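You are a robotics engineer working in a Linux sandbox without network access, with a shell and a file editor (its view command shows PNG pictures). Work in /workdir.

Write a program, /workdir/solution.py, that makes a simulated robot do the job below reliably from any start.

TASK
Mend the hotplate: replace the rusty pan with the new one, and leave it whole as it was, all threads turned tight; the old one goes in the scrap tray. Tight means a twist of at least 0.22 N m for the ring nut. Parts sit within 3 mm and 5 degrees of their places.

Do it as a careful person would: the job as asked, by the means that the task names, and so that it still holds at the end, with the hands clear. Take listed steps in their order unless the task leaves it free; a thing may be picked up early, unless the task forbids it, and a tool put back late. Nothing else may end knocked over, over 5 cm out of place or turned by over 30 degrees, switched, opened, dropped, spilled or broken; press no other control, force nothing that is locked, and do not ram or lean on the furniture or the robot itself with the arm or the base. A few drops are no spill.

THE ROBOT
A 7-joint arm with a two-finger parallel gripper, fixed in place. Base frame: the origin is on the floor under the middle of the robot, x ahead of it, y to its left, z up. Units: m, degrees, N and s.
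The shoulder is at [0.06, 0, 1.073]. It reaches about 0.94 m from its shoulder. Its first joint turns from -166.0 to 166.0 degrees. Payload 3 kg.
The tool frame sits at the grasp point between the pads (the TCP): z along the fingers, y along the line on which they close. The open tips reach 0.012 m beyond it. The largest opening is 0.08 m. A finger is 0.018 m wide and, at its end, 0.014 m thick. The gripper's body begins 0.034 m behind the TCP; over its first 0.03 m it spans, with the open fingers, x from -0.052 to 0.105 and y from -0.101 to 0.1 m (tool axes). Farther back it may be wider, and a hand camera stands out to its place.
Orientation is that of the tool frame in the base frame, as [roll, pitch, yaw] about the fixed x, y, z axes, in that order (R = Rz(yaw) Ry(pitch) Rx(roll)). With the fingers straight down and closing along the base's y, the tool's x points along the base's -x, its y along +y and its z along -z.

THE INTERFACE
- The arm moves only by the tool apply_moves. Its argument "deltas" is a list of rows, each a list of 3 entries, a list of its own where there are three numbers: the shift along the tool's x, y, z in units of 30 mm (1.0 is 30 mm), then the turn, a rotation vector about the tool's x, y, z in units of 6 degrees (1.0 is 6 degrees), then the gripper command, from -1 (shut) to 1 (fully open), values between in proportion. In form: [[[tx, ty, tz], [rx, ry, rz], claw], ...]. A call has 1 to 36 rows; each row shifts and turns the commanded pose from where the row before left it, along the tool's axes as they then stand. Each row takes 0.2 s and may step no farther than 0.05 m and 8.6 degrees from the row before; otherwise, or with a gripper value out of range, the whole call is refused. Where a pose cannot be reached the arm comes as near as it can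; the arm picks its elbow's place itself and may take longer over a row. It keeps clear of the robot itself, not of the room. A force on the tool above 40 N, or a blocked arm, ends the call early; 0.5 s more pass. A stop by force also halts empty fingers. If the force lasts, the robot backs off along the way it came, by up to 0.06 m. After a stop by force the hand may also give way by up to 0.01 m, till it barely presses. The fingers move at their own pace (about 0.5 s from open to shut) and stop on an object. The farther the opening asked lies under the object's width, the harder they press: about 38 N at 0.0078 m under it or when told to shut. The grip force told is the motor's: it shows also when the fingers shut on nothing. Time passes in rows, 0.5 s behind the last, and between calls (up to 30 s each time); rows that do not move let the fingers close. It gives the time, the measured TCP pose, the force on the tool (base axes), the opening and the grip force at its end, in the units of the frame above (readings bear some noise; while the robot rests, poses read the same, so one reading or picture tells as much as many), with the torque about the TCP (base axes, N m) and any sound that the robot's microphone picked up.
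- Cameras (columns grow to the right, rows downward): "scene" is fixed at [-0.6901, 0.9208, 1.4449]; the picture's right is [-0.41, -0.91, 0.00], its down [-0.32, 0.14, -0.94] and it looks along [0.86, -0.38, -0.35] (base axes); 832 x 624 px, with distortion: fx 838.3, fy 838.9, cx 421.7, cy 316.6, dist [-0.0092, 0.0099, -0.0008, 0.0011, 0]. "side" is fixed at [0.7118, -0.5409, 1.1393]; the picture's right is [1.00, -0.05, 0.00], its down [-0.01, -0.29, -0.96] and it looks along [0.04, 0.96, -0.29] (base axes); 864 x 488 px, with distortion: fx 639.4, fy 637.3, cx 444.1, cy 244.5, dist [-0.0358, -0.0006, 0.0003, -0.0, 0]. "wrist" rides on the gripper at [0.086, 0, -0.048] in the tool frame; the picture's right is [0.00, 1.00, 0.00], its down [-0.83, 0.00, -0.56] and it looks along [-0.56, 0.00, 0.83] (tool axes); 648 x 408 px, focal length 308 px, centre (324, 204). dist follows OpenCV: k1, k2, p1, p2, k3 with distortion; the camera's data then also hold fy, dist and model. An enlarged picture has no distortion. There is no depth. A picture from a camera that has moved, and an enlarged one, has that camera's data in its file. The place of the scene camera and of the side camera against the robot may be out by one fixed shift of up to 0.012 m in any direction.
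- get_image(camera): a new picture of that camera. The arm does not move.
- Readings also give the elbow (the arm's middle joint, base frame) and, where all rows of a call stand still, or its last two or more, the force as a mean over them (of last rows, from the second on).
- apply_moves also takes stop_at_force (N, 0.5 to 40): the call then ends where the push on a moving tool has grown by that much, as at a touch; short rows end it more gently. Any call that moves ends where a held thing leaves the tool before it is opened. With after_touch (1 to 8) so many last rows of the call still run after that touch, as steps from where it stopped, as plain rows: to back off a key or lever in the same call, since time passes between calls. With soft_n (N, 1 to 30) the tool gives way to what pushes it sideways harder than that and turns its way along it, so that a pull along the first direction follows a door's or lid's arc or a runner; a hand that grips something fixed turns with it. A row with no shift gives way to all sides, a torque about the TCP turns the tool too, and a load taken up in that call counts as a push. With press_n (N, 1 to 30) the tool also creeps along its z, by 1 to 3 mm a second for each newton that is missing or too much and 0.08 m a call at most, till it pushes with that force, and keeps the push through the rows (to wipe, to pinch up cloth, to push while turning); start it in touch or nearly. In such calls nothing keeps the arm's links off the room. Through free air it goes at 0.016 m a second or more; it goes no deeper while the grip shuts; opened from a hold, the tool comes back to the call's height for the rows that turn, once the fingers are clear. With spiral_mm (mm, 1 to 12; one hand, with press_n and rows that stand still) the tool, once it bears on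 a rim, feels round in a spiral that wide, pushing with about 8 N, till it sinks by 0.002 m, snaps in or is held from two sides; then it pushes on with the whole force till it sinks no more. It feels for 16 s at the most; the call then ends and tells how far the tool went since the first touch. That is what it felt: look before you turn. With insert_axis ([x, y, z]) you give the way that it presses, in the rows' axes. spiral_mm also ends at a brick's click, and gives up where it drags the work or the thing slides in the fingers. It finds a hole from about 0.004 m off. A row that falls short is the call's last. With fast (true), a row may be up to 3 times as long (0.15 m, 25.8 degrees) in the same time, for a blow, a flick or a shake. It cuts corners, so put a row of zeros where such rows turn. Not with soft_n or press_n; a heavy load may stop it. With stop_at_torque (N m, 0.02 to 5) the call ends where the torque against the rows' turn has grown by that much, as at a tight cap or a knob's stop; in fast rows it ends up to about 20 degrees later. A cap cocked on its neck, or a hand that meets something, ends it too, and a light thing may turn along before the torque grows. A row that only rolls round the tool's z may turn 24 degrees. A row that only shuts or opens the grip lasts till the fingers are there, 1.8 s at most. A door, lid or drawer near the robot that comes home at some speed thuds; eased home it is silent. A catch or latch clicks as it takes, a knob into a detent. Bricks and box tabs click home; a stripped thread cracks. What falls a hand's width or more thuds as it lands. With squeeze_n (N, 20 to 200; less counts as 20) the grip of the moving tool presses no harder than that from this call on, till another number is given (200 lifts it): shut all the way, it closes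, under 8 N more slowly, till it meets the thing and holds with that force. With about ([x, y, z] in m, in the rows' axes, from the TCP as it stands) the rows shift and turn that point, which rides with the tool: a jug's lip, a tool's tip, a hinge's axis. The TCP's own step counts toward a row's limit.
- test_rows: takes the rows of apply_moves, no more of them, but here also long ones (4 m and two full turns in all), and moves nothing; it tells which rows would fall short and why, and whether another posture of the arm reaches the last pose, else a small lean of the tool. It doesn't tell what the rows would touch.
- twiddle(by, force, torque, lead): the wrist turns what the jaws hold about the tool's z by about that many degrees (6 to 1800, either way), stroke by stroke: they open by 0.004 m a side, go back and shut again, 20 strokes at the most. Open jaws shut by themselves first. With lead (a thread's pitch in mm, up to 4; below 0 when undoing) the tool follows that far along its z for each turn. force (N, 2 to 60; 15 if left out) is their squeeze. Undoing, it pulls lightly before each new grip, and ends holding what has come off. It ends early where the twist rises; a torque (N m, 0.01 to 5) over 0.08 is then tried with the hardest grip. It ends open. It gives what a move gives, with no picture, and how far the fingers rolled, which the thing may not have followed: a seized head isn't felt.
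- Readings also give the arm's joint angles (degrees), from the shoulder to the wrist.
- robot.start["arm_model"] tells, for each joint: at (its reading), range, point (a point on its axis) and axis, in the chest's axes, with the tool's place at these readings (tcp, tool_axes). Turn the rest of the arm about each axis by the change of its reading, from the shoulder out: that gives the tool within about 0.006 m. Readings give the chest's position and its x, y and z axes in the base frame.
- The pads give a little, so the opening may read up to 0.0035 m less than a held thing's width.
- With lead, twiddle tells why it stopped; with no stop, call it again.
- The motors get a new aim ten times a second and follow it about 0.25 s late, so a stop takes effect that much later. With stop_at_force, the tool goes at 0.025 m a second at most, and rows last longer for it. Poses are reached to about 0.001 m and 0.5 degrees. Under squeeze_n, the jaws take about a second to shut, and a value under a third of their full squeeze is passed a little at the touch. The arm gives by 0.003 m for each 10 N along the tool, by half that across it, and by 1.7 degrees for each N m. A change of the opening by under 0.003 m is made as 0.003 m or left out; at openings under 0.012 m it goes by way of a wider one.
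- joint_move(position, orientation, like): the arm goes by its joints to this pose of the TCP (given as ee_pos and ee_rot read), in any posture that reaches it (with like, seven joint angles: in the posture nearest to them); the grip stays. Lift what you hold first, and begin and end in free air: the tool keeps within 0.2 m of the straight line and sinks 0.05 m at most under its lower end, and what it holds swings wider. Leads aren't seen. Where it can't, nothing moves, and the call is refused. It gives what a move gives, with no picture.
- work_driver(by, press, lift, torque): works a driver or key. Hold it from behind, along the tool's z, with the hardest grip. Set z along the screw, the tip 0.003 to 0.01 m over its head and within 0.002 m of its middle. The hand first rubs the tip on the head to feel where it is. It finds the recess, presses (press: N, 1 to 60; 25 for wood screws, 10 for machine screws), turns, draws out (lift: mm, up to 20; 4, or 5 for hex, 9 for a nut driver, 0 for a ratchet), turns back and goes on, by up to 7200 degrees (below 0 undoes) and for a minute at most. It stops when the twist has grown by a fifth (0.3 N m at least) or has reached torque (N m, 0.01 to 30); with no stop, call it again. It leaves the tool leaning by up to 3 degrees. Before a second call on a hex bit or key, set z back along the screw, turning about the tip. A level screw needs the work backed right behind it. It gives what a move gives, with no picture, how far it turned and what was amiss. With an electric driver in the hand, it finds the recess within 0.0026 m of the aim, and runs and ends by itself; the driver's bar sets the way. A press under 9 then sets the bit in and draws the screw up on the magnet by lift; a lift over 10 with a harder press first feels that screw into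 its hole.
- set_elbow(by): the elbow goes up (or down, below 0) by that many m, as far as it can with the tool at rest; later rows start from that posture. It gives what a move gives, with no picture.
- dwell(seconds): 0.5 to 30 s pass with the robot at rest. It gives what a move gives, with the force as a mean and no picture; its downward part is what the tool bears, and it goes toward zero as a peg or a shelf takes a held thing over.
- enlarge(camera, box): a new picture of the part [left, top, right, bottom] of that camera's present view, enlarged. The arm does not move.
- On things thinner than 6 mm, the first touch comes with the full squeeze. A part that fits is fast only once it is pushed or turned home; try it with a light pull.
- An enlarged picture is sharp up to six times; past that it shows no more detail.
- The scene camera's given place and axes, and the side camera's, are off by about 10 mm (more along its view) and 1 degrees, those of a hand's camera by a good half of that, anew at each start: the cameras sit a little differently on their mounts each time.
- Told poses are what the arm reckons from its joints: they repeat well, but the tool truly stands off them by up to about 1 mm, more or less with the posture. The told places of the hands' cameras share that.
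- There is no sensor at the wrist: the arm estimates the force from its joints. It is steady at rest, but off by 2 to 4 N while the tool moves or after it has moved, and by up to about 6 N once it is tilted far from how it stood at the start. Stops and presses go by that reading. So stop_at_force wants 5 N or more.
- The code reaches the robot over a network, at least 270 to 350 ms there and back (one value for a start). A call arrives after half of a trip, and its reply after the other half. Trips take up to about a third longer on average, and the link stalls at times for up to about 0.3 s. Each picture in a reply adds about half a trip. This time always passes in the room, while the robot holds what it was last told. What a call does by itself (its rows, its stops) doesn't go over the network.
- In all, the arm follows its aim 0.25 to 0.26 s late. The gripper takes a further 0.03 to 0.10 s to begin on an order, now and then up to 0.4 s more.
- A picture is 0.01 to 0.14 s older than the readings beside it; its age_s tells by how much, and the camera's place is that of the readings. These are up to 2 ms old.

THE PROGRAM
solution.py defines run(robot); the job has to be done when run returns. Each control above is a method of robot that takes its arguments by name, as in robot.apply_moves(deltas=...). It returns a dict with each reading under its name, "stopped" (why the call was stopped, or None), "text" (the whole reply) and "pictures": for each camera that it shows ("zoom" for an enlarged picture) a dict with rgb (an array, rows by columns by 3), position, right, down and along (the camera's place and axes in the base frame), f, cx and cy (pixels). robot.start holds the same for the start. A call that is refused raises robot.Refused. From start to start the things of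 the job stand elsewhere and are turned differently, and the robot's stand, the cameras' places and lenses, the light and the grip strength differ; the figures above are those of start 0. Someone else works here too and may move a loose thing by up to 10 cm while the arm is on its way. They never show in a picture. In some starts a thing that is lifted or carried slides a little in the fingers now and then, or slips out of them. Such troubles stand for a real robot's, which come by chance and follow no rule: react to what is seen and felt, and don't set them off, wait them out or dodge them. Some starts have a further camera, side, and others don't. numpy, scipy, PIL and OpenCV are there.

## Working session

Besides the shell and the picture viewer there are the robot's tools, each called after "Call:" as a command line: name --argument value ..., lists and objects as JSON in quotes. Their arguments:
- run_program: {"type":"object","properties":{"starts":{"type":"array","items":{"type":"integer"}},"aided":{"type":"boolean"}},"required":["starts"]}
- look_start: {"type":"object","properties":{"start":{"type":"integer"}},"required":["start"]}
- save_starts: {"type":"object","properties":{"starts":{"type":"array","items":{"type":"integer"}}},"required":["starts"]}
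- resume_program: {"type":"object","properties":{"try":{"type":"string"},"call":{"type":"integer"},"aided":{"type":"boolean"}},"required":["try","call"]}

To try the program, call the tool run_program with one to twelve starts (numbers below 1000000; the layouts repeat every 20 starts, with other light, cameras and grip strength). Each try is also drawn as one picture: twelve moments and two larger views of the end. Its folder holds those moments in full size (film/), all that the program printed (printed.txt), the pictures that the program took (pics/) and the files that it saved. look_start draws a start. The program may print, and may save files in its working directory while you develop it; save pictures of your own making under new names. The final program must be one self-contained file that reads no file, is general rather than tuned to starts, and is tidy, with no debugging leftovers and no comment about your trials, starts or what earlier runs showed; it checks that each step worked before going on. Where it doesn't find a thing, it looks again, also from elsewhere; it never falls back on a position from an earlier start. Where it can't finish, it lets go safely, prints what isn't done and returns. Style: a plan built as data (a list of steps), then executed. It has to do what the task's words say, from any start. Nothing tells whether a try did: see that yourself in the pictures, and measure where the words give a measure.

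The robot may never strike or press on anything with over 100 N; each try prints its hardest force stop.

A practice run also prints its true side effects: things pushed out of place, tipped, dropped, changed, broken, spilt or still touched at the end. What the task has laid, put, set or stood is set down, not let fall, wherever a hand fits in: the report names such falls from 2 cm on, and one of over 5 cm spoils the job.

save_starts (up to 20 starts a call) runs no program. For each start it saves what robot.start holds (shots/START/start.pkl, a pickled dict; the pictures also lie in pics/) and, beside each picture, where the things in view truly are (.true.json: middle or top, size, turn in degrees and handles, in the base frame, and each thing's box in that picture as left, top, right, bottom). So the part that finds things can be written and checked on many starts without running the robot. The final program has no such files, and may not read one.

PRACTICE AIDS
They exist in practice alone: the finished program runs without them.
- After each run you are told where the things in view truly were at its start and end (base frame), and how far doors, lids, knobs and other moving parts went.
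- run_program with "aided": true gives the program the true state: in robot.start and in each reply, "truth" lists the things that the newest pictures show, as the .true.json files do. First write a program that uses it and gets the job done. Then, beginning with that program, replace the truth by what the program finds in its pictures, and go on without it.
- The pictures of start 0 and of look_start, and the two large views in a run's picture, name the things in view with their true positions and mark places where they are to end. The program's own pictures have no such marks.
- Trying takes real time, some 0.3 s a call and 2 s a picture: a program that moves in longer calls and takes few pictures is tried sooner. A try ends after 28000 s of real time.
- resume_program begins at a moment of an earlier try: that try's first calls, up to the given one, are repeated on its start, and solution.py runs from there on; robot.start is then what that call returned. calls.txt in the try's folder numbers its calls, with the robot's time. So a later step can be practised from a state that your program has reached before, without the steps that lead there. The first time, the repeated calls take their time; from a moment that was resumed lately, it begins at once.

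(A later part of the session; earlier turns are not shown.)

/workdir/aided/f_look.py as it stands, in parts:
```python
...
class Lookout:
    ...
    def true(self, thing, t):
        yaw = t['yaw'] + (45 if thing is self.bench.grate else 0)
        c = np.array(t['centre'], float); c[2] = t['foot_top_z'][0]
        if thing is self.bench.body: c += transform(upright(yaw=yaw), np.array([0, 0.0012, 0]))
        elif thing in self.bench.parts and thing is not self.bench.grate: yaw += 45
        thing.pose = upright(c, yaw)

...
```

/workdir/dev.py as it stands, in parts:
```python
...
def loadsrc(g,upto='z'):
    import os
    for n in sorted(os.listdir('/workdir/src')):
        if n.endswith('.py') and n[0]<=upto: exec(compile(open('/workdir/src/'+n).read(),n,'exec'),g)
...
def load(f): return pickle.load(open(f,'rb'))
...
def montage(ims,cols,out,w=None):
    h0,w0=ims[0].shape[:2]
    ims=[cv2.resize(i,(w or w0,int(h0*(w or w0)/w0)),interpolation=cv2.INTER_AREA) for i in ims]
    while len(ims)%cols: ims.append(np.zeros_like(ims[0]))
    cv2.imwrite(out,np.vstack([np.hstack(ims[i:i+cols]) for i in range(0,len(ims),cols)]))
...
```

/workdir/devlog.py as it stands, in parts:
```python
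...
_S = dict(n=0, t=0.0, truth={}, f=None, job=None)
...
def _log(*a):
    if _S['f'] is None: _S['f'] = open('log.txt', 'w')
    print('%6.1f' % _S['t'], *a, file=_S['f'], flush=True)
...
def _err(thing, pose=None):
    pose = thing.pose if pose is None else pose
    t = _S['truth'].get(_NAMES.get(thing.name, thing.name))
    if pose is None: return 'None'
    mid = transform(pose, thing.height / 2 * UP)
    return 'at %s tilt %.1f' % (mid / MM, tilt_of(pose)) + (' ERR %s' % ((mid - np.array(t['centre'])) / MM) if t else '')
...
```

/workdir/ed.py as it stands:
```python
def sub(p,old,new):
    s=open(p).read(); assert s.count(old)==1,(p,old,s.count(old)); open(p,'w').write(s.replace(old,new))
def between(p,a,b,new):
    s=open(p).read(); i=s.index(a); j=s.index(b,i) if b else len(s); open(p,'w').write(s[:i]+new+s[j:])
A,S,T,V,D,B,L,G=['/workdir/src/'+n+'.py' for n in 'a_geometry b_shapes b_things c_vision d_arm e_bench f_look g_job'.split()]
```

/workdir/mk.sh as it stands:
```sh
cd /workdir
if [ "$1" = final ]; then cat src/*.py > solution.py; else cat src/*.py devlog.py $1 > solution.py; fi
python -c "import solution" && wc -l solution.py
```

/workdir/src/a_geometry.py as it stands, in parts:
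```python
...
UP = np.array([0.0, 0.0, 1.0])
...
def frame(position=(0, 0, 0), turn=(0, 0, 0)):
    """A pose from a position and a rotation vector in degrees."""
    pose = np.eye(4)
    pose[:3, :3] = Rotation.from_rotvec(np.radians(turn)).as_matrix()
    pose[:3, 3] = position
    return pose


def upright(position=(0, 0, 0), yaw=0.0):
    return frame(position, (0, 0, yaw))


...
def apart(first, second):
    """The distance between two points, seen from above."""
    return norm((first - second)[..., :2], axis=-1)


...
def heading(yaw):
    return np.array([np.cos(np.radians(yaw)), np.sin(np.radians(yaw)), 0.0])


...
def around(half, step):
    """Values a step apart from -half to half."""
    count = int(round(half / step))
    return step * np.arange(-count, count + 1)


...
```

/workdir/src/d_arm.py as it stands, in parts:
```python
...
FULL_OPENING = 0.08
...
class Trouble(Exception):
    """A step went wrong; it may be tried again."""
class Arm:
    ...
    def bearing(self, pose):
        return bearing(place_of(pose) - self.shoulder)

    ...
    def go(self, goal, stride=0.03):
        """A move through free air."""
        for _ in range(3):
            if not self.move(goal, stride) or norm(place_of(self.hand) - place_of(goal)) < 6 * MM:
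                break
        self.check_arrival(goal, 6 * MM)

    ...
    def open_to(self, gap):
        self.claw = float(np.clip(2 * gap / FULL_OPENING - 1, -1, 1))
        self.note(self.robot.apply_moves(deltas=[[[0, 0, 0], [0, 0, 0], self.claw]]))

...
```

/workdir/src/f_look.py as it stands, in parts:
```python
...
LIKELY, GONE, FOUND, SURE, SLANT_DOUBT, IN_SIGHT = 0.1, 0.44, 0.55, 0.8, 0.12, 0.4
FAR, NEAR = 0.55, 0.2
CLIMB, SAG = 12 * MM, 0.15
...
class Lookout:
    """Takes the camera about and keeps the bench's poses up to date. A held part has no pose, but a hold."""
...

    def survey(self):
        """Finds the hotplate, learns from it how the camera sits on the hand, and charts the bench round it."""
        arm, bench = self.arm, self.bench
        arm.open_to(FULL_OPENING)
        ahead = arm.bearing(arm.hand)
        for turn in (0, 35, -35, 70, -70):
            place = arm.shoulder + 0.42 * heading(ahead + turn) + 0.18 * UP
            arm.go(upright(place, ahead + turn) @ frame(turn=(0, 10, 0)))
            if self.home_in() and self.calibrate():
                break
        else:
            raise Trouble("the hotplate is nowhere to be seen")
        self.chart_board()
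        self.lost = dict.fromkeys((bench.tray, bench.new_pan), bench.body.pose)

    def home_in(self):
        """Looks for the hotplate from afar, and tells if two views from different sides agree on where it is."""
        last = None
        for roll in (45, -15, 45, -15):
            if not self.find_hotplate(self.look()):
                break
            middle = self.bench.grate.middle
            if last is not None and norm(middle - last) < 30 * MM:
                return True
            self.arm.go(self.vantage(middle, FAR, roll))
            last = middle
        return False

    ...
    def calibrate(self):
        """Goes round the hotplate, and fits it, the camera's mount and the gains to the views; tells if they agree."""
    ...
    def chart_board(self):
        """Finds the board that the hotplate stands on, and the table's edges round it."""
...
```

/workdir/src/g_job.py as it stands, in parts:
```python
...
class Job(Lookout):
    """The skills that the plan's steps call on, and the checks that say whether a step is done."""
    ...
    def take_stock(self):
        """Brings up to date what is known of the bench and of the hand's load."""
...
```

View /workdir/runs/084_start1030/film.png

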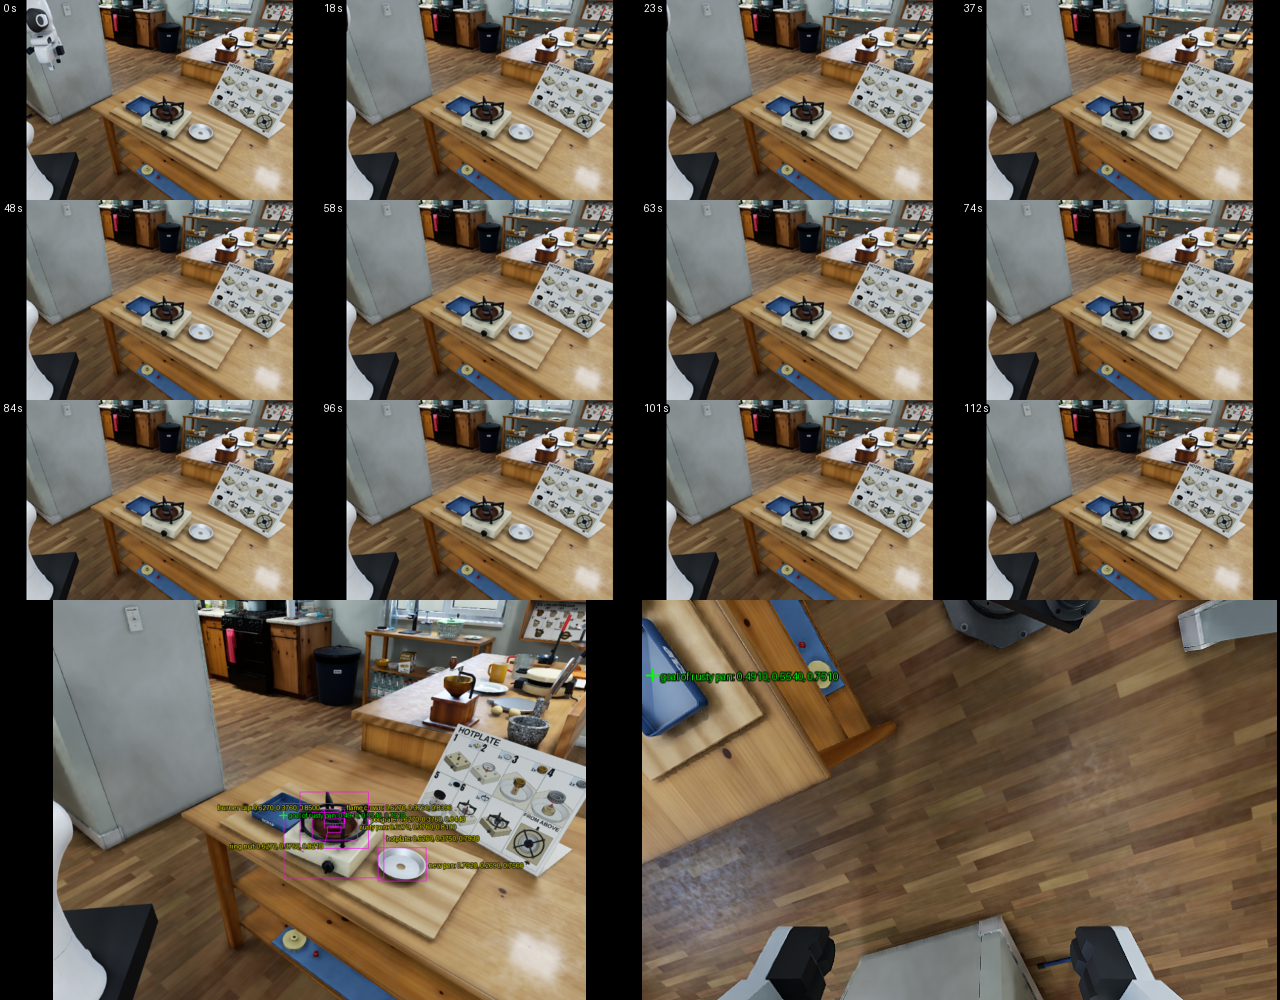

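```bash
cd /workdir && head -40 runs/084_start1030/calls.txt | awk '{printf "%s %s %s; ", $1,$2,$4}'; ls runs/084_start1030/pics; cat runs/084_start1030/pics/000_wrist.json | head -c 900
```

```text
1 1.4 dwell; 2 2.5 apply_moves; 3 7.4 apply_moves; 4 8.8 dwell; 5 9.1 get_image; 6 18.1 apply_moves; 7 19.2 apply_moves; 8 20.3 apply_moves; 9 26.2 dwell; 10 27.3 apply_moves; 11 28.4 apply_moves; 12 29.7 dwell; 13 30.1 get_image; 14 36.6 apply_moves; 15 37.6 apply_moves; 16 38.7 apply_moves; 17 41.1 joint_move; 18 42.2 joint_move; 19 43.4 joint_move; 20 47.0 dwell; 21 48.0 apply_moves; 22 49.8 apply_moves; 23 51.0 apply_moves; 24 52.0 apply_moves; 25 54.5 joint_move; 26 55.6 joint_move; 27 56.7 joint_move; 28 60.2 dwell; 29 61.3 apply_moves; 30 62.4 apply_moves; 31 63.5 apply_moves; 32 64.6 apply_moves; 33 70.4 dwell; 34 71.5 apply_moves; 35 72.6 apply_moves; 36 73.7 apply_moves; 37 74.8 apply_moves; 38 80.8 dwell; 39 81.8 apply_moves; 40 83.1 apply_moves; 000_scene.json
000_scene.png
000_side.json
000_side.png
000_wrist.json
000_wrist.png
006_wrist.json
006_wrist.png
029_wrist.json
029_wrist.png
{"position": [0.0014, 0.4562, 1.1464], "right": [-0.0004, 1.0, -0.0014], "down": [0.8263, 0.0011, 0.5632], "along": [0.5632, -0.0009, -0.8263], "f": 307.7, "cx": 324.0, "cy": 204.0, "age_s": 0.083}
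```

Call:
save_starts --starts '[1030]'

```text
shots/1030: start.pkl, pics/000_scene.true.json, pics/000_wrist.true.json, pics/000_side.true.json
```

```bash
cd /workdir && python - <<'E'
from dev import *
g={}; loadsrc(g); globals().update(g)
np.set_printoptions(precision=3,suppress=True)
import os,json
for n in sorted(os.listdir('shots'),key=int):
    s=load('shots/%s/start.pkl'%n)
    tr=[t for f in glob.glob('shots/%s/pics/*.true.json'%n) for t in (lambda j: j if isinstance(j,list) else j.get('things',[]))(json.load(open(f))) if t['name']=='hotplate']
    c=np.array(tr[0].get('centre',tr[0].get('middle'))) if tr else None
    sh=np.array([0.06,0,0])
    print(n,s['ee_pos'],s['ee_rot'],'bearing %.0f'%bearing(np.array(s['ee_pos'])-sh),'hotplate %.0f'%bearing(c-sh) if c is not None else None, s['joint angles'])
E
python - <<'E'
import json
for n in ('006','029'): print(open('/workdir/runs/084_start1030/pics/%s_wrist.json'%n).read())
E
python -c "
from dev import *
montage([cv2.imread('runs/084_start1030/pics/%s_wrist.png'%n) for n in ('000','006','029')],3,'/tmp/m.png',540)"
```

```text
0 [0.4136, 0.1895, 1.093] [180.0, 0.0, -179.8] bearing 28 hotplate 27 [27.9, -26.7, 0.3, 142.4, 0.1, 64.3, 27.9]
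1 [0.3817, -0.0262, 1.0852] [180.0, 0.0, 180.0] bearing -5 hotplate 35 [4.1, -42.7, -7.8, 154.6, -5.7, 67.9, 0.5]
2 [0.4578, -0.0627, 1.0716] [180.0, 0.0, 180.0] bearing -9 hotplate 31 [-6.9, -25.5, -2.0, 144.6, -1.0, 60.8, -8.1]
3 [0.391, 0.1246, 1.0554] [-180.0, -0.1, -180.0] bearing 21 hotplate 39 [24.5, -34.1, -3.6, 153.7, -2.4, 60.4, 22.7]
4 [0.464, 0.1413, 1.025] [180.0, 0.0, 180.0] bearing 19 hotplate 31 [18.3, -17.3, 1.0, 144.6, 0.4, 52.7, 19.0]
5 [0.4058, 0.2181, 1.0776] [-180.0, 0.0, -180.0] bearing 32 hotplate 30 [32.1, -24.5, 0.2, 143.0, 0.1, 61.5, 32.2]
6 [0.1311, 0.4335, 1.0725] [180.0, 0.0, 180.0] bearing 81 hotplate 32 [79.1, -18.6, 1.5, 138.4, 0.5, 60.2, 80.3]
7 [0.4419, -0.0902, 1.0703] [-180.0, 0.0, 180.0] bearing -13 hotplate 27 [-12.0, -27.3, -1.2, 146.3, -0.6, 61.0, -12.7]
8 [0.4191, 0.3208, 1.073] [180.0, 0.0, 180.0] bearing 42 hotplate 29 [41.1, -11.2, 0.6, 131.0, 0.1, 60.3, 41.7]
9 [0.1171, 0.3929, 1.0676] [180.0, 0.0, 180.0] bearing 82 hotplate 39 [78.0, -26.3, 3.5, 145.9, 1.8, 60.4, 80.2]
10 [0.4622, 0.0767, 1.036] [180.0, -0.1, 179.9] bearing 11 hotplate 33 [9.7, -21.6, 1.1, 146.8, 0.5, 54.9, 10.5]
11 [0.3743, 0.4158, 1.0404] [-180.0, 0.0, 179.9] bearing 53 hotplate 40 [52.6, -2.5, 0.3, 126.3, 0.0, 56.3, 53.0]
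12 [0.3542, 0.3778, 1.0241] [180.0, 0.0, -180.0] bearing 52 hotplate 34 [51.9, -8.5, 0.2, 135.7, 0.0, 52.8, 52.1]
13 [0.3764, 0.2751, 1.0929] [-179.9, 0.0, 179.9] bearing 41 hotplate 37 [40.1, -23.3, 0.8, 139.6, 0.3, 63.8, 40.8]
14 [0.417, 0.1793, 1.087] [180.0, -0.1, -180.0] bearing 27 hotplate 29 [26.6, -26.8, 0.1, 143.4, 0.0, 63.5, 26.7]
15 [0.1783, 0.5073, 1.0808] [-180.0, 0.0, 180.0] bearing 77 hotplate 38 [76.1, -4.9, 0.8, 122.9, 0.1, 62.1, 76.8]
16 [0.2136, 0.4062, 1.0968] [-180.0, 0.0, 179.9] bearing 69 hotplate 28 [68.5, -20.8, 0.8, 136.7, 0.3, 64.1, 69.1]
17 [0.4683, -0.0129, 1.0958] [-179.9, -0.1, 179.9] bearing -2 hotplate 32 [-0.2, -25.5, -1.4, 140.9, -0.8, 64.6, -1.1]
18 [0.3038, 0.4087, 1.123] [180.0, 0.0, -180.0] bearing 59 hotplate 34 [59.1, -14.4, 0.1, 126.8, 0.0, 67.6, 59.2]
19 [0.0974, 0.383, 1.0223] [180.0, 0.0, -180.0] bearing 84 hotplate 47 [76.3, -25.4, 8.1, 152.1, 4.4, 53.2, 81.0]
101 [0.251, 0.3401, 1.0215] [180.0, 0.0, 180.0] bearing 61 hotplate 35 [59.6, -24.0, 1.1, 151.3, 0.5, 52.8, 60.2]
200 [0.3854, 0.0089, 1.0547] [180.0, 0.0, -180.0] bearing 2 hotplate 27 [10.5, -40.6, -8.6, 157.8, -6.3, 62.5, 6.9]
201 [0.4463, 0.257, 1.0711] [180.0, 0.0, -180.0] bearing 34 hotplate 35 [32.3, -14.2, 1.3, 134.3, 0.4, 59.9, 33.3]
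202 [0.3612, 0.4275, 1.0734] [180.0, 0.0, -180.0] bearing 55 hotplate 31 [54.5, -4.2, 0.3, 123.2, 0.0, 61.0, 54.8]
203 [0.2222, 0.3939, 1.024] [180.0, 0.0, -180.0] bearing 68 hotplate 39 [67.6, -17.6, 0.0, 145.1, 0.0, 52.4, 67.7]
204 [0.4287, 0.0743, 1.0583] [-179.9, 0.0, 179.9] bearing 11 hotplate 31 [10.8, -29.7, 0.6, 150.1, 0.3, 59.6, 11.3]
205 [0.4786, 0.0791, 1.0261] [-180.0, 0.0, -180.0] bearing 11 hotplate 30 [10.4, -17.8, 0.2, 144.9, 0.1, 52.9, 10.6]
206 [0.4021, 0.0835, 1.069] [180.0, 0.0, 180.0] bearing 14 hotplate 32 [13.5, -35.3, 0.2, 152.6, 0.2, 62.7, 13.6]
207 [0.4627, -0.145, 1.0191] [179.9, 0.0, -180.0] bearing -20 hotplate 27 [3.4, -18.2, -22.8, 145.0, -8.7, 52.3, -13.1]
208 [0.1845, 0.344, 1.0438] [-180.0, 0.0, -180.0] bearing 70 hotplate 29 [69.7, -30.7, 0.4, 153.1, 0.2, 57.7, 70.0]
209 [0.2281, 0.3327, 1.0519] [180.0, 0.0, 179.9] bearing 63 hotplate 39 [62.1, -29.9, 1.1, 151.3, 0.6, 58.6, 62.7]
210 [0.3534, 0.4247, 1.0666] [-179.9, 0.0, -180.0] bearing 55 hotplate 33 [54.4, -5.0, 0.9, 125.1, 0.1, 59.9, 55.3]
211 [0.1174, 0.534, 1.0791] [179.9, -0.1, 180.0] bearing 84 hotplate 40 [82.4, -2.2, 1.4, 119.9, 0.2, 62.1, 83.7]
212 [0.1691, 0.5107, 1.065] [-180.0, 0.0, -180.0] bearing 78 hotplate 34 [77.6, -3.9, 0.3, 124.1, 0.0, 59.8, 77.9]
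213 [0.48, 0.2292, 1.0955] [180.0, 0.0, 180.0] bearing 29 hotplate 37 [28.0, -12.9, 0.6, 129.3, 0.1, 63.6, 28.5]
214 [0.1361, 0.5094, 1.1222] [179.9, 0.0, -180.0] bearing 82 hotplate 29 [76.2, -7.6, 5.1, 119.7, 0.7, 67.8, 80.9]
215 [0.1135, 0.4168, 1.0821] [179.8, -0.1, -180.0] bearing 83 hotplate 38 [76.4, -22.9, 5.8, 140.7, 2.7, 61.9, 80.5]
216 [0.4392, 0.1755, 1.1045] [-180.0, 0.0, -180.0] bearing 25 hotplate 28 [24.0, -24.1, 0.8, 138.5, 0.4, 65.6, 24.6]
217 [0.4, 0.223, 1.1203] [-180.0, 0.0, -180.0] bearing 33 hotplate 32 [31.9, -26.8, 1.2, 138.4, 0.6, 68.3, 32.8]
218 [0.4102, -0.0117, 1.1149] [-179.9, -0.1, -180.0] bearing -2 hotplate 34 [-0.3, -37.5, -1.3, 147.2, -1.0, 70.3, -1.0]
219 [0.1147, 0.5404, 1.094] [179.8, 0.0, -180.0] bearing 84 hotplate 47 [83.0, -1.9, 1.2, 117.4, 0.1, 64.3, 84.1]
220 [0.325, 0.4555, 1.0885] [-180.0, 0.0, -179.9] bearing 60 hotplate 27 [59.8, -4.2, 0.0, 120.9, 0.0, 63.4, 59.7]
221 [0.3772, 0.2487, 1.0838] [-180.0, 0.0, -179.9] bearing 38 hotplate 35 [37.6, -26.0, 0.4, 143.2, 0.3, 62.7, 37.8]
222 [0.3599, 0.147, 1.0683] [-179.9, 0.0, -179.9] bearing 26 hotplate 31 [24.7, -39.0, 1.4, 155.1, 0.9, 64.0, 25.2]
223 [0.0753, 0.4002, 1.0607] [179.9, 0.0, -180.0] bearing 88 hotplate 39 [71.8, -26.1, 15.1, 146.0, 7.7, 59.4, 81.6]
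224 [0.393, 0.3136, 1.1101] [-179.9, -0.1, -179.9] bearing 43 hotplate 31 [41.9, -17.1, 1.3, 131.3, 0.4, 65.9, 42.9]
225 [0.43, 0.2246, 1.0868] [180.0, 0.0, 180.0] bearing 31 hotplate 30 [30.1, -20.6, 1.1, 138.1, 0.4, 62.5, 30.9]
226 [0.0846, 0.3967, 1.0471] [-180.0, 0.0, -179.9] bearing 86 hotplate 32 [73.0, -25.4, 13.0, 147.8, 6.5, 57.3, 81.1]
227 [0.4791, 0.0767, 1.0698] [179.9, 0.0, 179.9] bearing 10 hotplate 27 [10.3, -20.9, 0.1, 141.0, 0.1, 59.9, 10.4]
228 [0.5479, 0.0635, 1.041] [-180.0, 0.0, -180.0] bearing 7 hotplate 29 [7.0, -7.5, 0.5, 131.9, 0.1, 55.6, 7.4]
229 [0.539, 0.0556, 1.0369] [180.0, 0.0, 180.0] bearing 7 hotplate 39 [6.4, -8.9, 0.3, 134.1, 0.0, 54.8, 6.6]
230 [0.073, 0.4005, 1.0483] [-180.0, 0.0, -180.0] bearing 88 hotplate 34 [70.0, -25.3, 17.4, 147.0, 8.7, 57.7, 81.1]
231 [0.4275, 0.1054, 1.0142] [180.0, 0.0, -180.0] bearing 16 hotplate 40 [14.7, -24.9, 1.2, 153.2, 0.7, 51.7, 15.5]
232 [0.2853, 0.3922, 1.12] [180.0, 0.0, -180.0] bearing 60 hotplate 34 [75.9, -19.1, -14.3, 131.1, -5.0, 67.5, 64.3]
233 [0.3834, 0.408, 1.0416] [180.0, 0.0, -180.0] bearing 52 hotplate 37 [51.1, -2.7, 0.5, 126.4, 0.0, 56.4, 51.5]
234 [0.5007, 0.2284, 1.0964] [-180.0, 0.0, -180.0] bearing 27 hotplate 29 [26.4, -9.8, 1.0, 125.9, 0.2, 63.9, 27.2]
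235 [0.4842, 0.1527, 1.0306] [-180.0, 0.0, -180.0] bearing 20 hotplate 38 [19.7, -13.7, 0.1, 140.1, 0.0, 53.6, 19.8]
236 [0.4019, 0.2722, 1.0236] [180.0, 0.0, -180.0] bearing 39 hotplate 28 [38.2, -15.6, 0.3, 143.2, 0.1, 52.4, 38.4]
237 [0.4157, 0.302, 1.104] [179.9, 0.0, 179.9] bearing 40 hotplate 32 [38.7, -15.4, 1.6, 130.5, 0.5, 64.8, 40.0]
238 [0.4942, 0.2106, 1.1207] [180.0, 0.0, 179.9] bearing 26 hotplate 34 [25.2, -13.1, 0.7, 125.8, 0.1, 67.3, 25.9]
239 [0.4209, 0.2981, 1.0682] [179.9, 0.1, 179.9] bearing 40 hotplate 47 [38.1, -13.4, 1.4, 134.0, 0.4, 59.3, 39.4]
240 [0.4758, 0.2591, 1.0447] [-180.0, 0.0, -180.0] bearing 32 hotplate 27 [31.9, -8.1, 0.1, 132.0, 0.0, 56.1, 31.9]
241 [0.439, -0.071, 1.0262] [-180.0, 0.0, 180.0] bearing -11 hotplate 35 [-9.6, -25.3, -1.0, 151.6, -0.5, 53.8, -10.1]
242 [0.4019, 0.1094, 1.0247] [-179.8, 0.0, -179.9] bearing 18 hotplate 31 [17.2, -30.6, 0.6, 155.9, 0.2, 54.7, 17.5]
243 [0.1186, 0.3694, 1.1124] [-180.0, 0.0, 180.0] bearing 81 hotplate 39 [78.2, -32.8, 2.5, 144.2, 1.4, 68.5, 79.7]
244 [0.407, 0.2648, 1.041] [179.9, 0.0, 179.9] bearing 37 hotplate 31 [35.7, -17.2, 1.6, 141.9, 0.6, 55.2, 36.9]
245 [0.5093, -0.0992, 1.0304] [179.9, 0.0, -179.9] bearing -12 hotplate 30 [7.3, -12.8, -19.3, 138.6, -5.2, 53.7, -8.6]
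246 [0.4011, 0.088, 1.1087] [-180.0, 0.0, 180.0] bearing 14 hotplate 32 [13.0, -37.0, 1.3, 147.8, 0.8, 69.2, 13.7]
247 [0.3982, 0.0296, 1.0936] [-179.9, -0.2, 180.0] bearing 5 hotplate 27 [6.0, -38.9, -0.8, 151.3, -0.6, 67.8, 5.5]
248 [0.3374, 0.3486, 1.0842] [-180.0, 0.0, -180.0] bearing 51 hotplate 29 [51.2, -18.2, 0.2, 136.2, 0.1, 62.0, 51.4]
249 [0.0964, 0.4494, 1.057] [-180.0, 0.0, 180.0] bearing 85 hotplate 39 [72.0, -16.0, 12.8, 137.9, 4.1, 57.9, 82.0]
250 [0.446, 0.171, 1.0978] [180.0, 0.1, 179.9] bearing 24 hotplate 33 [23.0, -23.1, 0.8, 138.7, 0.4, 64.4, 23.7]
251 [0.2211, 0.3024, 1.0202] [180.0, 0.0, 180.0] bearing 62 hotplate 40 [61.6, -33.7, 0.4, 158.9, 0.3, 54.7, 61.8]
252 [0.1009, 0.5468, 1.041] [-180.0, 0.0, -180.0] bearing 86 hotplate 34 [84.5, 1.8, 1.3, 120.9, 0.0, 57.3, 85.8]
253 [0.2206, 0.418, 1.0817] [180.0, 0.0, 179.9] bearing 69 hotplate 37 [68.9, -17.6, 0.1, 136.0, 0.0, 61.6, 69.0]
254 [0.409, -0.1142, 1.0959] [180.0, 0.0, 180.0] bearing -18 hotplate 29 [-17.0, -33.5, -1.0, 147.2, -0.6, 66.3, -17.6]
255 [0.2433, 0.3569, 1.0478] [180.0, 0.0, 179.9] bearing 63 hotplate 38 [61.7, -24.1, 1.1, 147.1, 0.5, 57.0, 62.4]
256 [0.4565, -0.0111, 1.0169] [-180.0, 0.0, 180.0] bearing -2 hotplate 28 [-0.6, -22.4, -1.0, 150.6, -0.5, 51.8, -1.2]
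257 [0.3577, 0.1265, 1.1052] [-180.0, 0.0, -180.0] bearing 23 hotplate 32 [38.5, -44.0, -13.1, 151.9, -9.6, 71.6, 32.0]
258 [0.4082, 0.0381, 1.0243] [-180.0, -0.1, 180.0] bearing 6 hotplate 34 [5.8, -32.3, 0.4, 157.3, 0.3, 55.1, 6.0]
259 [0.1421, 0.351, 1.1093] [-180.0, 0.0, -180.0] bearing 77 hotplate 47 [75.4, -35.3, 1.2, 146.5, 0.8, 68.8, 76.2]
260 [0.431, 0.2535, 1.0654] [179.9, 0.1, 180.0] bearing 34 hotplate 27 [33.4, -16.4, 0.9, 137.5, 0.3, 58.8, 34.1]
261 [0.5477, -0.0145, 1.0722] [-180.0, 0.0, -180.0] bearing -2 hotplate 35 [0.1, -10.1, -1.8, 129.9, -0.4, 60.2, -1.4]
262 [0.3806, -0.0812, 1.0891] [180.0, 0.1, 179.8] bearing -14 hotplate 31 [-7.4, -41.1, -6.0, 153.2, -4.3, 67.6, -10.2]
263 [0.2014, 0.4613, 1.0966] [179.9, 0.1, -179.9] bearing 73 hotplate 39 [72.7, -12.3, 0.3, 128.6, 0.0, 63.7, 72.8]
264 [0.4687, 0.2451, 1.0412] [-180.0, 0.0, -180.0] bearing 31 hotplate 31 [30.9, -10.2, 0.0, 134.8, 0.0, 55.4, 30.9]
265 [0.136, 0.4179, 1.0941] [-180.0, 0.0, 180.0] bearing 80 hotplate 30 [78.4, -22.4, 1.2, 138.6, 0.5, 63.8, 79.3]
266 [0.3303, 0.452, 1.0753] [-179.9, 0.0, -180.0] bearing 59 hotplate 32 [59.1, -3.6, 0.0, 122.2, 0.0, 61.5, 59.1]
267 [0.3467, 0.4393, 1.0667] [-180.0, 0.0, 180.0] bearing 57 hotplate 27 [56.6, -3.6, 0.3, 123.4, 0.0, 60.1, 56.8]
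268 [0.3817, 0.4095, 1.0281] [180.0, 0.0, -180.0] bearing 52 hotplate 29 [51.5, -1.8, 0.4, 127.4, 0.0, 54.4, 51.9]
269 [0.3789, 0.1023, 1.0884] [-180.0, 0.0, -180.0] bearing 18 hotplate 39 [25.6, -40.1, -6.9, 152.6, -4.8, 67.3, 22.2]
270 [0.4433, 0.2381, 1.049] [-180.0, 0.0, 180.0] bearing 32 hotplate 33 [30.7, -15.0, 1.1, 138.6, 0.3, 56.4, 31.5]
271 [0.1132, 0.5251, 1.0262] [179.9, 0.0, -179.9] bearing 84 hotplate 40 [83.5, -0.6, 0.7, 126.3, 0.1, 54.2, 84.1]
272 [0.4215, 0.2181, 1.1159] [180.0, 0.0, 180.0] bearing 31 hotplate 34 [30.5, -23.8, 0.5, 136.6, 0.2, 67.2, 30.9]
273 [0.4601, 0.0286, 1.0788] [-180.0, 0.0, 180.0] bearing 4 hotplate 37 [3.2, -26.1, 0.8, 144.0, 0.4, 62.0, 3.8]
274 [0.5086, -0.0762, 1.038] [180.0, 0.0, -179.9] bearing -10 hotplate 29 [-0.9, -13.7, -8.4, 138.9, -2.5, 54.7, -7.8]
275 [0.1042, 0.5213, 1.0563] [179.9, -0.1, 180.0] bearing 85 hotplate 38 [82.8, -3.2, 2.3, 124.7, 0.2, 58.5, 85.0]
276 [0.1436, 0.4632, 1.0475] [179.9, 0.2, -179.8] bearing 80 hotplate 28 [79.3, -11.6, 0.5, 135.4, -0.1, 56.2, 79.6]
277 [0.2045, 0.3853, 1.1021] [180.0, 0.0, -180.0] bearing 69 hotplate 32 [69.0, -25.2, 0.4, 139.8, 0.2, 65.4, 69.3]
278 [0.4818, 0.0743, 1.0995] [-180.0, 0.1, 179.9] bearing 10 hotplate 34 [9.7, -22.0, 0.2, 137.4, 0.1, 64.5, 10.0]
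1030 [0.0859, 0.4563, 1.0988] [-179.9, 0.0, -179.9] bearing 87 hotplate 34 [66.0, -17.8, 19.2, 132.6, 6.4, 64.5, 81.5]
{"position": [0.0808, 0.3424, 1.3141], "right": [-0.9985, 0.0554, -0.001], "down": [0.05, 0.9093, 0.4131], "along": [0.0238, 0.4124, -0.9107], "f": 307.7, "cx": 324.0, "cy": 204.0, "age_s": 0.094}
{"position": [-0.0577, 0.3224, 1.3142], "right": [-0.937, -0.3492, 0.0004], "down": [-0.3182, 0.8546, 0.4104], "along": [-0.1436, 0.3845, -0.912], "f": 307.7, "cx": 324.0, "cy": 204.0, "age_s": 0.096}
```

View /tmp/m.png

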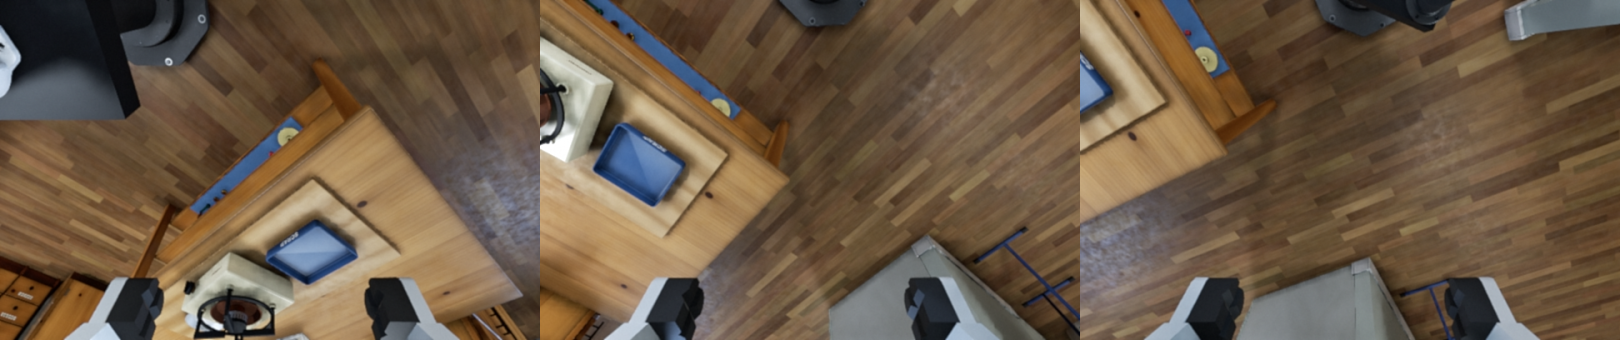

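```bash
cd /workdir && python - <<'E'
from dev import *
g={}; loadsrc(g); globals().update(g)
import os,json
rows=[]
for n in sorted(os.listdir('shots'),key=int):
    s=load('shots/%s/start.pkl'%n)
    tr=[t for f in glob.glob('shots/%s/pics/*.true.json'%n) for t in (lambda j: j if isinstance(j,list) else j.get('things',[]))(json.load(open(f))) if t['name']=='hotplate']
    c=np.array(tr[0].get('centre',tr[0].get('middle'))); sh=np.array([0.06,0,1.073])
    p=s['pictures']['scene']; o,a=np.array(p['position']),np.array(p['along'])
    q=o+a*(0.78-o[2])/a[2]
    # nearest approach to reach sphere
    rows.append((bearing(q-sh)-bearing(c-sh),apart(q,sh),apart(q,c),bearing(np.array(s['ee_pos'])-sh)-bearing(c-sh),o[2],a[2],bearing(q-sh)))
r=np.array(rows); np.set_printoptions(precision=2,suppress=True); print(len(r)); print(np.percentile(r,[0,5,25,50,75,95,100],axis=0))
E
```

```text
101
[[-29.16   0.56   0.05 -47.49   1.09  -0.66   5.73]
 [-18.25   0.65   0.07 -40.44   1.1   -0.63  15.5 ]
 [ -4.41   0.74   0.14 -18.63   1.2   -0.56  30.42]
 [  9.03   0.79   0.21   4.06   1.36  -0.42  41.38]
 [ 15.99   0.89   0.32  32.03   1.43  -0.33  49.27]
 [ 28.27   1.13   0.57  51.52   1.62  -0.21  61.05]
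 [ 38.91   1.34   0.75  54.61   1.75  -0.19  73.67]]
```

```bash
cd /workdir && python - <<'E'
from dev import *
g={}; loadsrc(g); globals().update(g)
import os,json
rows=[]
for n in sorted(os.listdir('shots'),key=int):
    s=load('shots/%s/start.pkl'%n)
    tr=[t for f in glob.glob('shots/%s/pics/*.true.json'%n) for t in (lambda j: j if isinstance(j,list) else j.get('things',[]))(json.load(open(f))) if t['name']=='hotplate']
    c=np.array(tr[0].get('centre',tr[0].get('middle'))); sh=np.array([0.06,0,1.073])
    p=s['pictures']['scene']; o,a=np.array(p['position']),np.array(p['along'])
    rows.append([bearing(o+a*k-sh)-bearing(c-sh) for k in (1.0,1.2,1.4,(0.78-o[2])/a[2])]+[norm(c-o)])
r=np.array(rows); np.set_printoptions(precision=2,suppress=True); print(np.percentile(r,[0,5,50,95,100],axis=0)); print(type(p['position']))
E
```

```text
[[-52.07 -33.23 -40.64 -29.16   0.88]
 [-26.58 -23.95 -29.9  -18.25   0.9 ]
 [ -4.31   3.43  13.51   9.03   1.03]
 [ 16.34  20.6   29.06  28.27   1.41]
 [ 57.73  33.06  41.06  38.91   1.68]]
<class 'numpy.ndarray'>
```

```bash
cd /workdir && python - <<'E'
from ed import *
between(L,'''    def survey(self):''','''    def home_in(self):''','''    def survey(self):
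        """Finds the hotplate, learns from it how the camera sits on the hand, and charts the bench round it.

        The search covers the robot's front, and begins about where the fixed camera is aimed.
        """
        arm, bench, fixed = self.arm, self.bench, self.robot.start["pictures"]["scene"]
        arm.open_to(FULL_OPENING)
        aimed = bearing(fixed["position"] + FIXED_CAMERA_RANGE * fixed["along"] - arm.shoulder)
        if not any(self.discover(ahead) for ahead in sorted(around(70, 17.5), key=lambda one: abs(one - aimed))):
            raise Trouble("the hotplate is nowhere to be seen")
        self.chart_board()
        self.lost = dict.fromkeys((bench.tray, bench.new_pan), bench.body.pose)

    def discover(self, ahead):
        """Swings round to this bearing, and tells if the hotplate is found and measured from there."""
        arm = self.arm
        try:
            for way in np.linspace(arm.bearing(arm.hand), ahead, 3)[1:]:
                arm.go(upright(arm.shoulder + 0.42 * heading(way) + 0.18 * UP, way) @ frame(turn=(0, 10, 0)))
            return self.home_in() and self.calibrate()
        except Trouble:
            return False

''')
sub(L,"FAR, NEAR = 0.55, 0.2","FAR, NEAR, FIXED_CAMERA_RANGE = 0.55, 0.2, 1.2")
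E
cat > onlysurvey.py <<'E'

# practice only: the first look round and nothing else
_disc = Lookout.discover
def _disc2(self, ahead):
    r = _disc(self, ahead); _log('discover', ahead, r); print('discover', ahead, r, 't=%.0f' % _S['t']); return r
Lookout.discover = _disc2
def _run(robot):
    job = Job(robot); print('hand bearing %.0f' % job.arm.bearing(job.arm.hand)); job.take_stock()
    print('found', [(t.name.split()[-1], _err(t).split('ERR')[-1]) for t in (job.bench.grate, job.bench.new_pan, job.bench.tray)])
E
./mk.sh onlysurvey.py
```

```text
1805 solution.py
```

Call:
run_program --starts '[1030,223,226,230,252,207,254,262]' --aided true

```text
start 1030: the program ran to its end; ended at 136 s after 54 calls; force stops 0; side effects: none; picture: runs/086_start1030/film.png
truly, at the start (base frame, m): hotplate middle [0.626, 0.375, 0.793], turned -39.0 degrees; new pan middle [0.792, 0.269, 0.756], turned -44.0 degrees; flame crown middle [0.627, 0.376, 0.839], turned -39.0 degrees; burner cap middle [0.627, 0.376, 0.85], turned -39.0 degrees; pot grate middle [0.627, 0.376, 0.844], turned -39.0 degrees; ring nut middle [0.627, 0.376, 0.821], turned -39.0 degrees; rusty pan middle [0.627, 0.376, 0.819], turned -39.0 degrees; scrap tray top [0.491, 0.554, 0.751], turned -44.0 degrees
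truly, at the end (base frame, m): hotplate middle [0.626, 0.375, 0.793], turned -39.0 degrees; new pan middle [0.792, 0.269, 0.756], turned -44.0 degrees; flame crown middle [0.627, 0.376, 0.839], turned -39.0 degrees; burner cap middle [0.627, 0.376, 0.85], turned -39.0 degrees; pot grate middle [0.627, 0.376, 0.844], turned -39.0 degrees; ring nut middle [0.627, 0.376, 0.821], turned -39.0 degrees; rusty pan middle [0.627, 0.376, 0.819], turned -39.0 degrees; scrap tray top [0.491, 0.554, 0.751], turned -44.0 degrees
hand bearing 87
discover 52.5 True t=62
found [('grate', ' [-0.5  0.1 -0.7]'), ('pan', ' [-0.4 -0.3  0.2]'), ('tray', 'at [490.2 553.7 758.6] tilt 0.0')]

start 223: the program ran to its end; ended at 134 s after 56 calls; force stops 0; side effects: none; picture: runs/086_start223/film.png
truly, at the start (base frame, m): hotplate middle [0.503, 0.362, 0.793], turned -52.0 degrees; new pan middle [0.675, 0.257, 0.756], turned -44.0 degrees; flame crown middle [0.504, 0.362, 0.839], turned -52.0 degrees; burner cap middle [0.504, 0.362, 0.85], turned -52.0 degrees; pot grate middle [0.504, 0.362, 0.844], turned -52.0 degrees; ring nut middle [0.504, 0.362, 0.821], turned -52.0 degrees; rusty pan middle [0.504, 0.362, 0.819], turned -52.0 degrees; scrap tray top [0.374, 0.542, 0.751], turned -44.0 degrees
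truly, at the end (base frame, m): hotplate middle [0.503, 0.362, 0.793], turned -52.0 degrees; new pan middle [0.675, 0.257, 0.756], turned -44.0 degrees; flame crown middle [0.504, 0.362, 0.839], turned -52.0 degrees; burner cap middle [0.504, 0.362, 0.85], turned -52.0 degrees; pot grate middle [0.504, 0.362, 0.844], turned -52.0 degrees; ring nut middle [0.504, 0.362, 0.821], turned -52.0 degrees; rusty pan middle [0.504, 0.362, 0.819], turned -52.0 degrees; scrap tray top [0.374, 0.542, 0.751], turned -44.0 degrees
hand bearing 88
discover 52.5 True t=61
found [('grate', ' [-0.4  0.2 -0.2]'), ('pan', ' [-0.5 -0.3  0.3]'), ('tray', 'at [373.2 542.5 758.6] tilt 0.0')]

start 226: the program ran to its end; ended at 137 s after 57 calls; force stops 0; side effects: none; picture: runs/086_start226/film.png
truly, at the start (base frame, m): hotplate middle [0.591, 0.336, 0.793], turned -42.0 degrees; new pan middle [0.828, 0.26, 0.756], turned -82.0 degrees; flame crown middle [0.592, 0.337, 0.839], turned -42.0 degrees; burner cap middle [0.592, 0.337, 0.85], turned -42.0 degrees; pot grate middle [0.592, 0.337, 0.844], turned -42.0 degrees; ring nut middle [0.592, 0.337, 0.821], turned -42.0 degrees; rusty pan middle [0.592, 0.337, 0.819], turned -42.0 degrees; scrap tray top [0.461, 0.503, 0.751], turned -46.0 degrees
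truly, at the end (base frame, m): hotplate middle [0.591, 0.336, 0.793], turned -42.0 degrees; new pan middle [0.828, 0.26, 0.756], turned -82.0 degrees; flame crown middle [0.592, 0.337, 0.839], turned -42.0 degrees; burner cap middle [0.592, 0.337, 0.85], turned -42.0 degrees; pot grate middle [0.592, 0.337, 0.844], turned -42.0 degrees; ring nut middle [0.592, 0.337, 0.821], turned -42.0 degrees; rusty pan middle [0.592, 0.337, 0.819], turned -42.0 degrees; scrap tray top [0.461, 0.503, 0.751], turned -46.0 degrees
hand bearing 86
discover 17.5 True t=62
found [('grate', ' [-0.7  0.8 -1.1]'), ('pan', ' [-0.4  1.1  0.1]'), ('tray', 'at [460.2 503.3 758.6] tilt 0.0')]

start 230: the program ran to its end; ended at 131 s after 55 calls; force stops 0; side effects: none; picture: runs/086_start230/film.png
truly, at the start (base frame, m): hotplate middle [0.626, 0.375, 0.793], turned -39.0 degrees; new pan middle [0.792, 0.269, 0.756], turned -44.0 degrees; flame crown middle [0.627, 0.376, 0.839], turned -39.0 degrees; burner cap middle [0.627, 0.376, 0.85], turned -39.0 degrees; pot grate middle [0.627, 0.376, 0.844], turned -39.0 degrees; ring nut middle [0.627, 0.376, 0.821], turned -39.0 degrees; rusty pan middle [0.627, 0.376, 0.819], turned -39.0 degrees; scrap tray top [0.491, 0.554, 0.751], turned -44.0 degrees
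truly, at the end (base frame, m): hotplate middle [0.626, 0.375, 0.793], turned -39.0 degrees; new pan middle [0.792, 0.269, 0.756], turned -44.0 degrees; flame crown middle [0.627, 0.376, 0.839], turned -39.0 degrees; burner cap middle [0.627, 0.376, 0.85], turned -39.0 degrees; pot grate middle [0.627, 0.376, 0.844], turned -39.0 degrees; ring nut middle [0.627, 0.376, 0.821], turned -39.0 degrees; rusty pan middle [0.627, 0.376, 0.819], turned -39.0 degrees; scrap tray top [0.491, 0.554, 0.751], turned -44.0 degrees
hand bearing 88
discover 52.5 True t=61
found [('grate', ' [ 0.1  0.3 -0.5]'), ('pan', ' [ 0.3 -0.5 -0.1]'), ('tray', 'at [491.4 554.5 758.5] tilt 0.0')]

start 252: the program ran to its end; ended at 132 s after 55 calls; force stops 0; side effects: none; picture: runs/086_start252/film.png
truly, at the start (base frame, m): hotplate middle [0.722, 0.45, 0.793], turned -38.0 degrees; new pan middle [0.838, 0.27, 0.756], turned 122.0 degrees; flame crown middle [0.723, 0.451, 0.839], turned -38.0 degrees; burner cap middle [0.723, 0.451, 0.85], turned -38.0 degrees; pot grate middle [0.723, 0.451, 0.844], turned -38.0 degrees; ring nut middle [0.723, 0.451, 0.821], turned -38.0 degrees; rusty pan middle [0.723, 0.451, 0.819], turned -38.0 degrees; scrap tray top [0.543, 0.573, 0.751], turned -43.0 degrees
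truly, at the end (base frame, m): hotplate middle [0.722, 0.45, 0.793], turned -38.0 degrees; new pan middle [0.838, 0.27, 0.756], turned 122.0 degrees; flame crown middle [0.723, 0.451, 0.839], turned -38.0 degrees; burner cap middle [0.723, 0.451, 0.85], turned -38.0 degrees; pot grate middle [0.723, 0.451, 0.844], turned -38.0 degrees; ring nut middle [0.723, 0.451, 0.821], turned -38.0 degrees; rusty pan middle [0.723, 0.451, 0.819], turned -38.0 degrees; scrap tray top [0.543, 0.573, 0.751], turned -43.0 degrees
hand bearing 86
discover 52.5 True t=61
found [('grate', ' [-0.6 -0.1 -0.1]'), ('pan', ' [-0.2 -0.5  0.1]'), ('tray', 'at [542.9 572.8 758.8] tilt 0.0')]

start 207: the program ran to its end; ended at 132 s after 55 calls; force stops 0; side effects: none; picture: runs/086_start207/film.png
truly, at the start (base frame, m): hotplate middle [0.608, 0.281, 0.793], turned -46.0 degrees; new pan middle [0.74, 0.157, 0.756], turned -46.0 degrees; flame crown middle [0.608, 0.282, 0.839], turned -46.0 degrees; burner cap middle [0.608, 0.282, 0.85], turned -46.0 degrees; pot grate middle [0.608, 0.282, 0.844], turned -46.0 degrees; ring nut middle [0.608, 0.282, 0.821], turned -46.0 degrees; rusty pan middle [0.608, 0.282, 0.819], turned -46.0 degrees
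truly, at the end (base frame, m): hotplate middle [0.608, 0.281, 0.793], turned -46.0 degrees; new pan middle [0.74, 0.157, 0.756], turned -46.0 degrees; flame crown middle [0.608, 0.282, 0.839], turned -46.0 degrees; burner cap middle [0.608, 0.282, 0.85], turned -46.0 degrees; pot grate middle [0.608, 0.282, 0.844], turned -46.0 degrees; ring nut middle [0.608, 0.282, 0.821], turned -46.0 degrees; rusty pan middle [0.608, 0.282, 0.819], turned -46.0 degrees; scrap tray top [0.447, 0.451, 0.751], turned -46.0 degrees
hand bearing -20
discover 52.5 True t=59
found [('grate', ' [ 0.2 -0.2  0.2]'), ('pan', ' [0.1 0.  0.7]'), ('tray', 'at [447.4 450.6 758.8] tilt 0.0')]

start 254: the program ran to its end; ended at 131 s after 54 calls; force stops 0; side effects: none; picture: runs/086_start254/film.png
truly, at the start (base frame, m): hotplate middle [0.73, 0.377, 0.793], turned -52.0 degrees; new pan middle [0.862, 0.22, 0.756], turned 58.0 degrees; flame crown middle [0.731, 0.378, 0.839], turned -52.0 degrees; burner cap middle [0.731, 0.378, 0.85], turned -52.0 degrees; pot grate middle [0.731, 0.378, 0.844], turned -52.0 degrees; ring nut middle [0.731, 0.378, 0.821], turned -52.0 degrees; rusty pan middle [0.731, 0.378, 0.819], turned -52.0 degrees; scrap tray top [0.551, 0.498, 0.751], turned -47.0 degrees
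truly, at the end (base frame, m): hotplate middle [0.73, 0.377, 0.793], turned -52.0 degrees; new pan middle [0.862, 0.22, 0.756], turned 58.0 degrees; flame crown middle [0.731, 0.378, 0.839], turned -52.0 degrees; burner cap middle [0.731, 0.378, 0.85], turned -52.0 degrees; pot grate middle [0.731, 0.378, 0.844], turned -52.0 degrees; ring nut middle [0.731, 0.378, 0.821], turned -52.0 degrees; rusty pan middle [0.731, 0.378, 0.819], turned -52.0 degrees; scrap tray top [0.551, 0.498, 0.751], turned -47.0 degrees
hand bearing -18
discover 0.0 True t=58
found [('grate', ' [-0.5 -0.1 -0.3]'), ('pan', ' [-0.7  0.7  0.2]'), ('tray', 'at [550.6 497.7 759.1] tilt 0.0')]

start 262: the program ran to its end; ended at 128 s after 55 calls; force stops 0; side effects: none; picture: runs/086_start262/film.png
truly, at the start (base frame, m): hotplate middle [0.569, 0.302, 0.793], turned -43.0 degrees; new pan middle [0.706, 0.136, 0.756], turned -43.0 degrees; flame crown middle [0.57, 0.303, 0.839], turned -43.0 degrees; burner cap middle [0.57, 0.303, 0.85], turned -43.0 degrees; pot grate middle [0.57, 0.303, 0.844], turned -43.0 degrees; ring nut middle [0.57, 0.303, 0.821], turned -43.0 degrees; rusty pan middle [0.57, 0.303, 0.819], turned -43.0 degrees; scrap tray top [0.427, 0.464, 0.751], turned -46.0 degrees
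truly, at the end (base frame, m): hotplate middle [0.569, 0.302, 0.793], turned -43.0 degrees; new pan middle [0.706, 0.136, 0.756], turned -43.0 degrees; flame crown middle [0.57, 0.303, 0.839], turned -43.0 degrees; burner cap middle [0.57, 0.303, 0.85], turned -43.0 degrees; pot grate middle [0.57, 0.303, 0.844], turned -43.0 degrees; ring nut middle [0.57, 0.303, 0.821], turned -43.0 degrees; rusty pan middle [0.57, 0.303, 0.819], turned -43.0 degrees; scrap tray top [0.427, 0.464, 0.751], turned -46.0 degrees
hand bearing -14
discover 0.0 True t=56
found [('grate', ' [ 0.9 -0.7  0.7]'), ('pan', ' [ 0.9 -1.1  1.4]'), ('tray', 'at [428.6 464.  760. ] tilt 0.0')]
```

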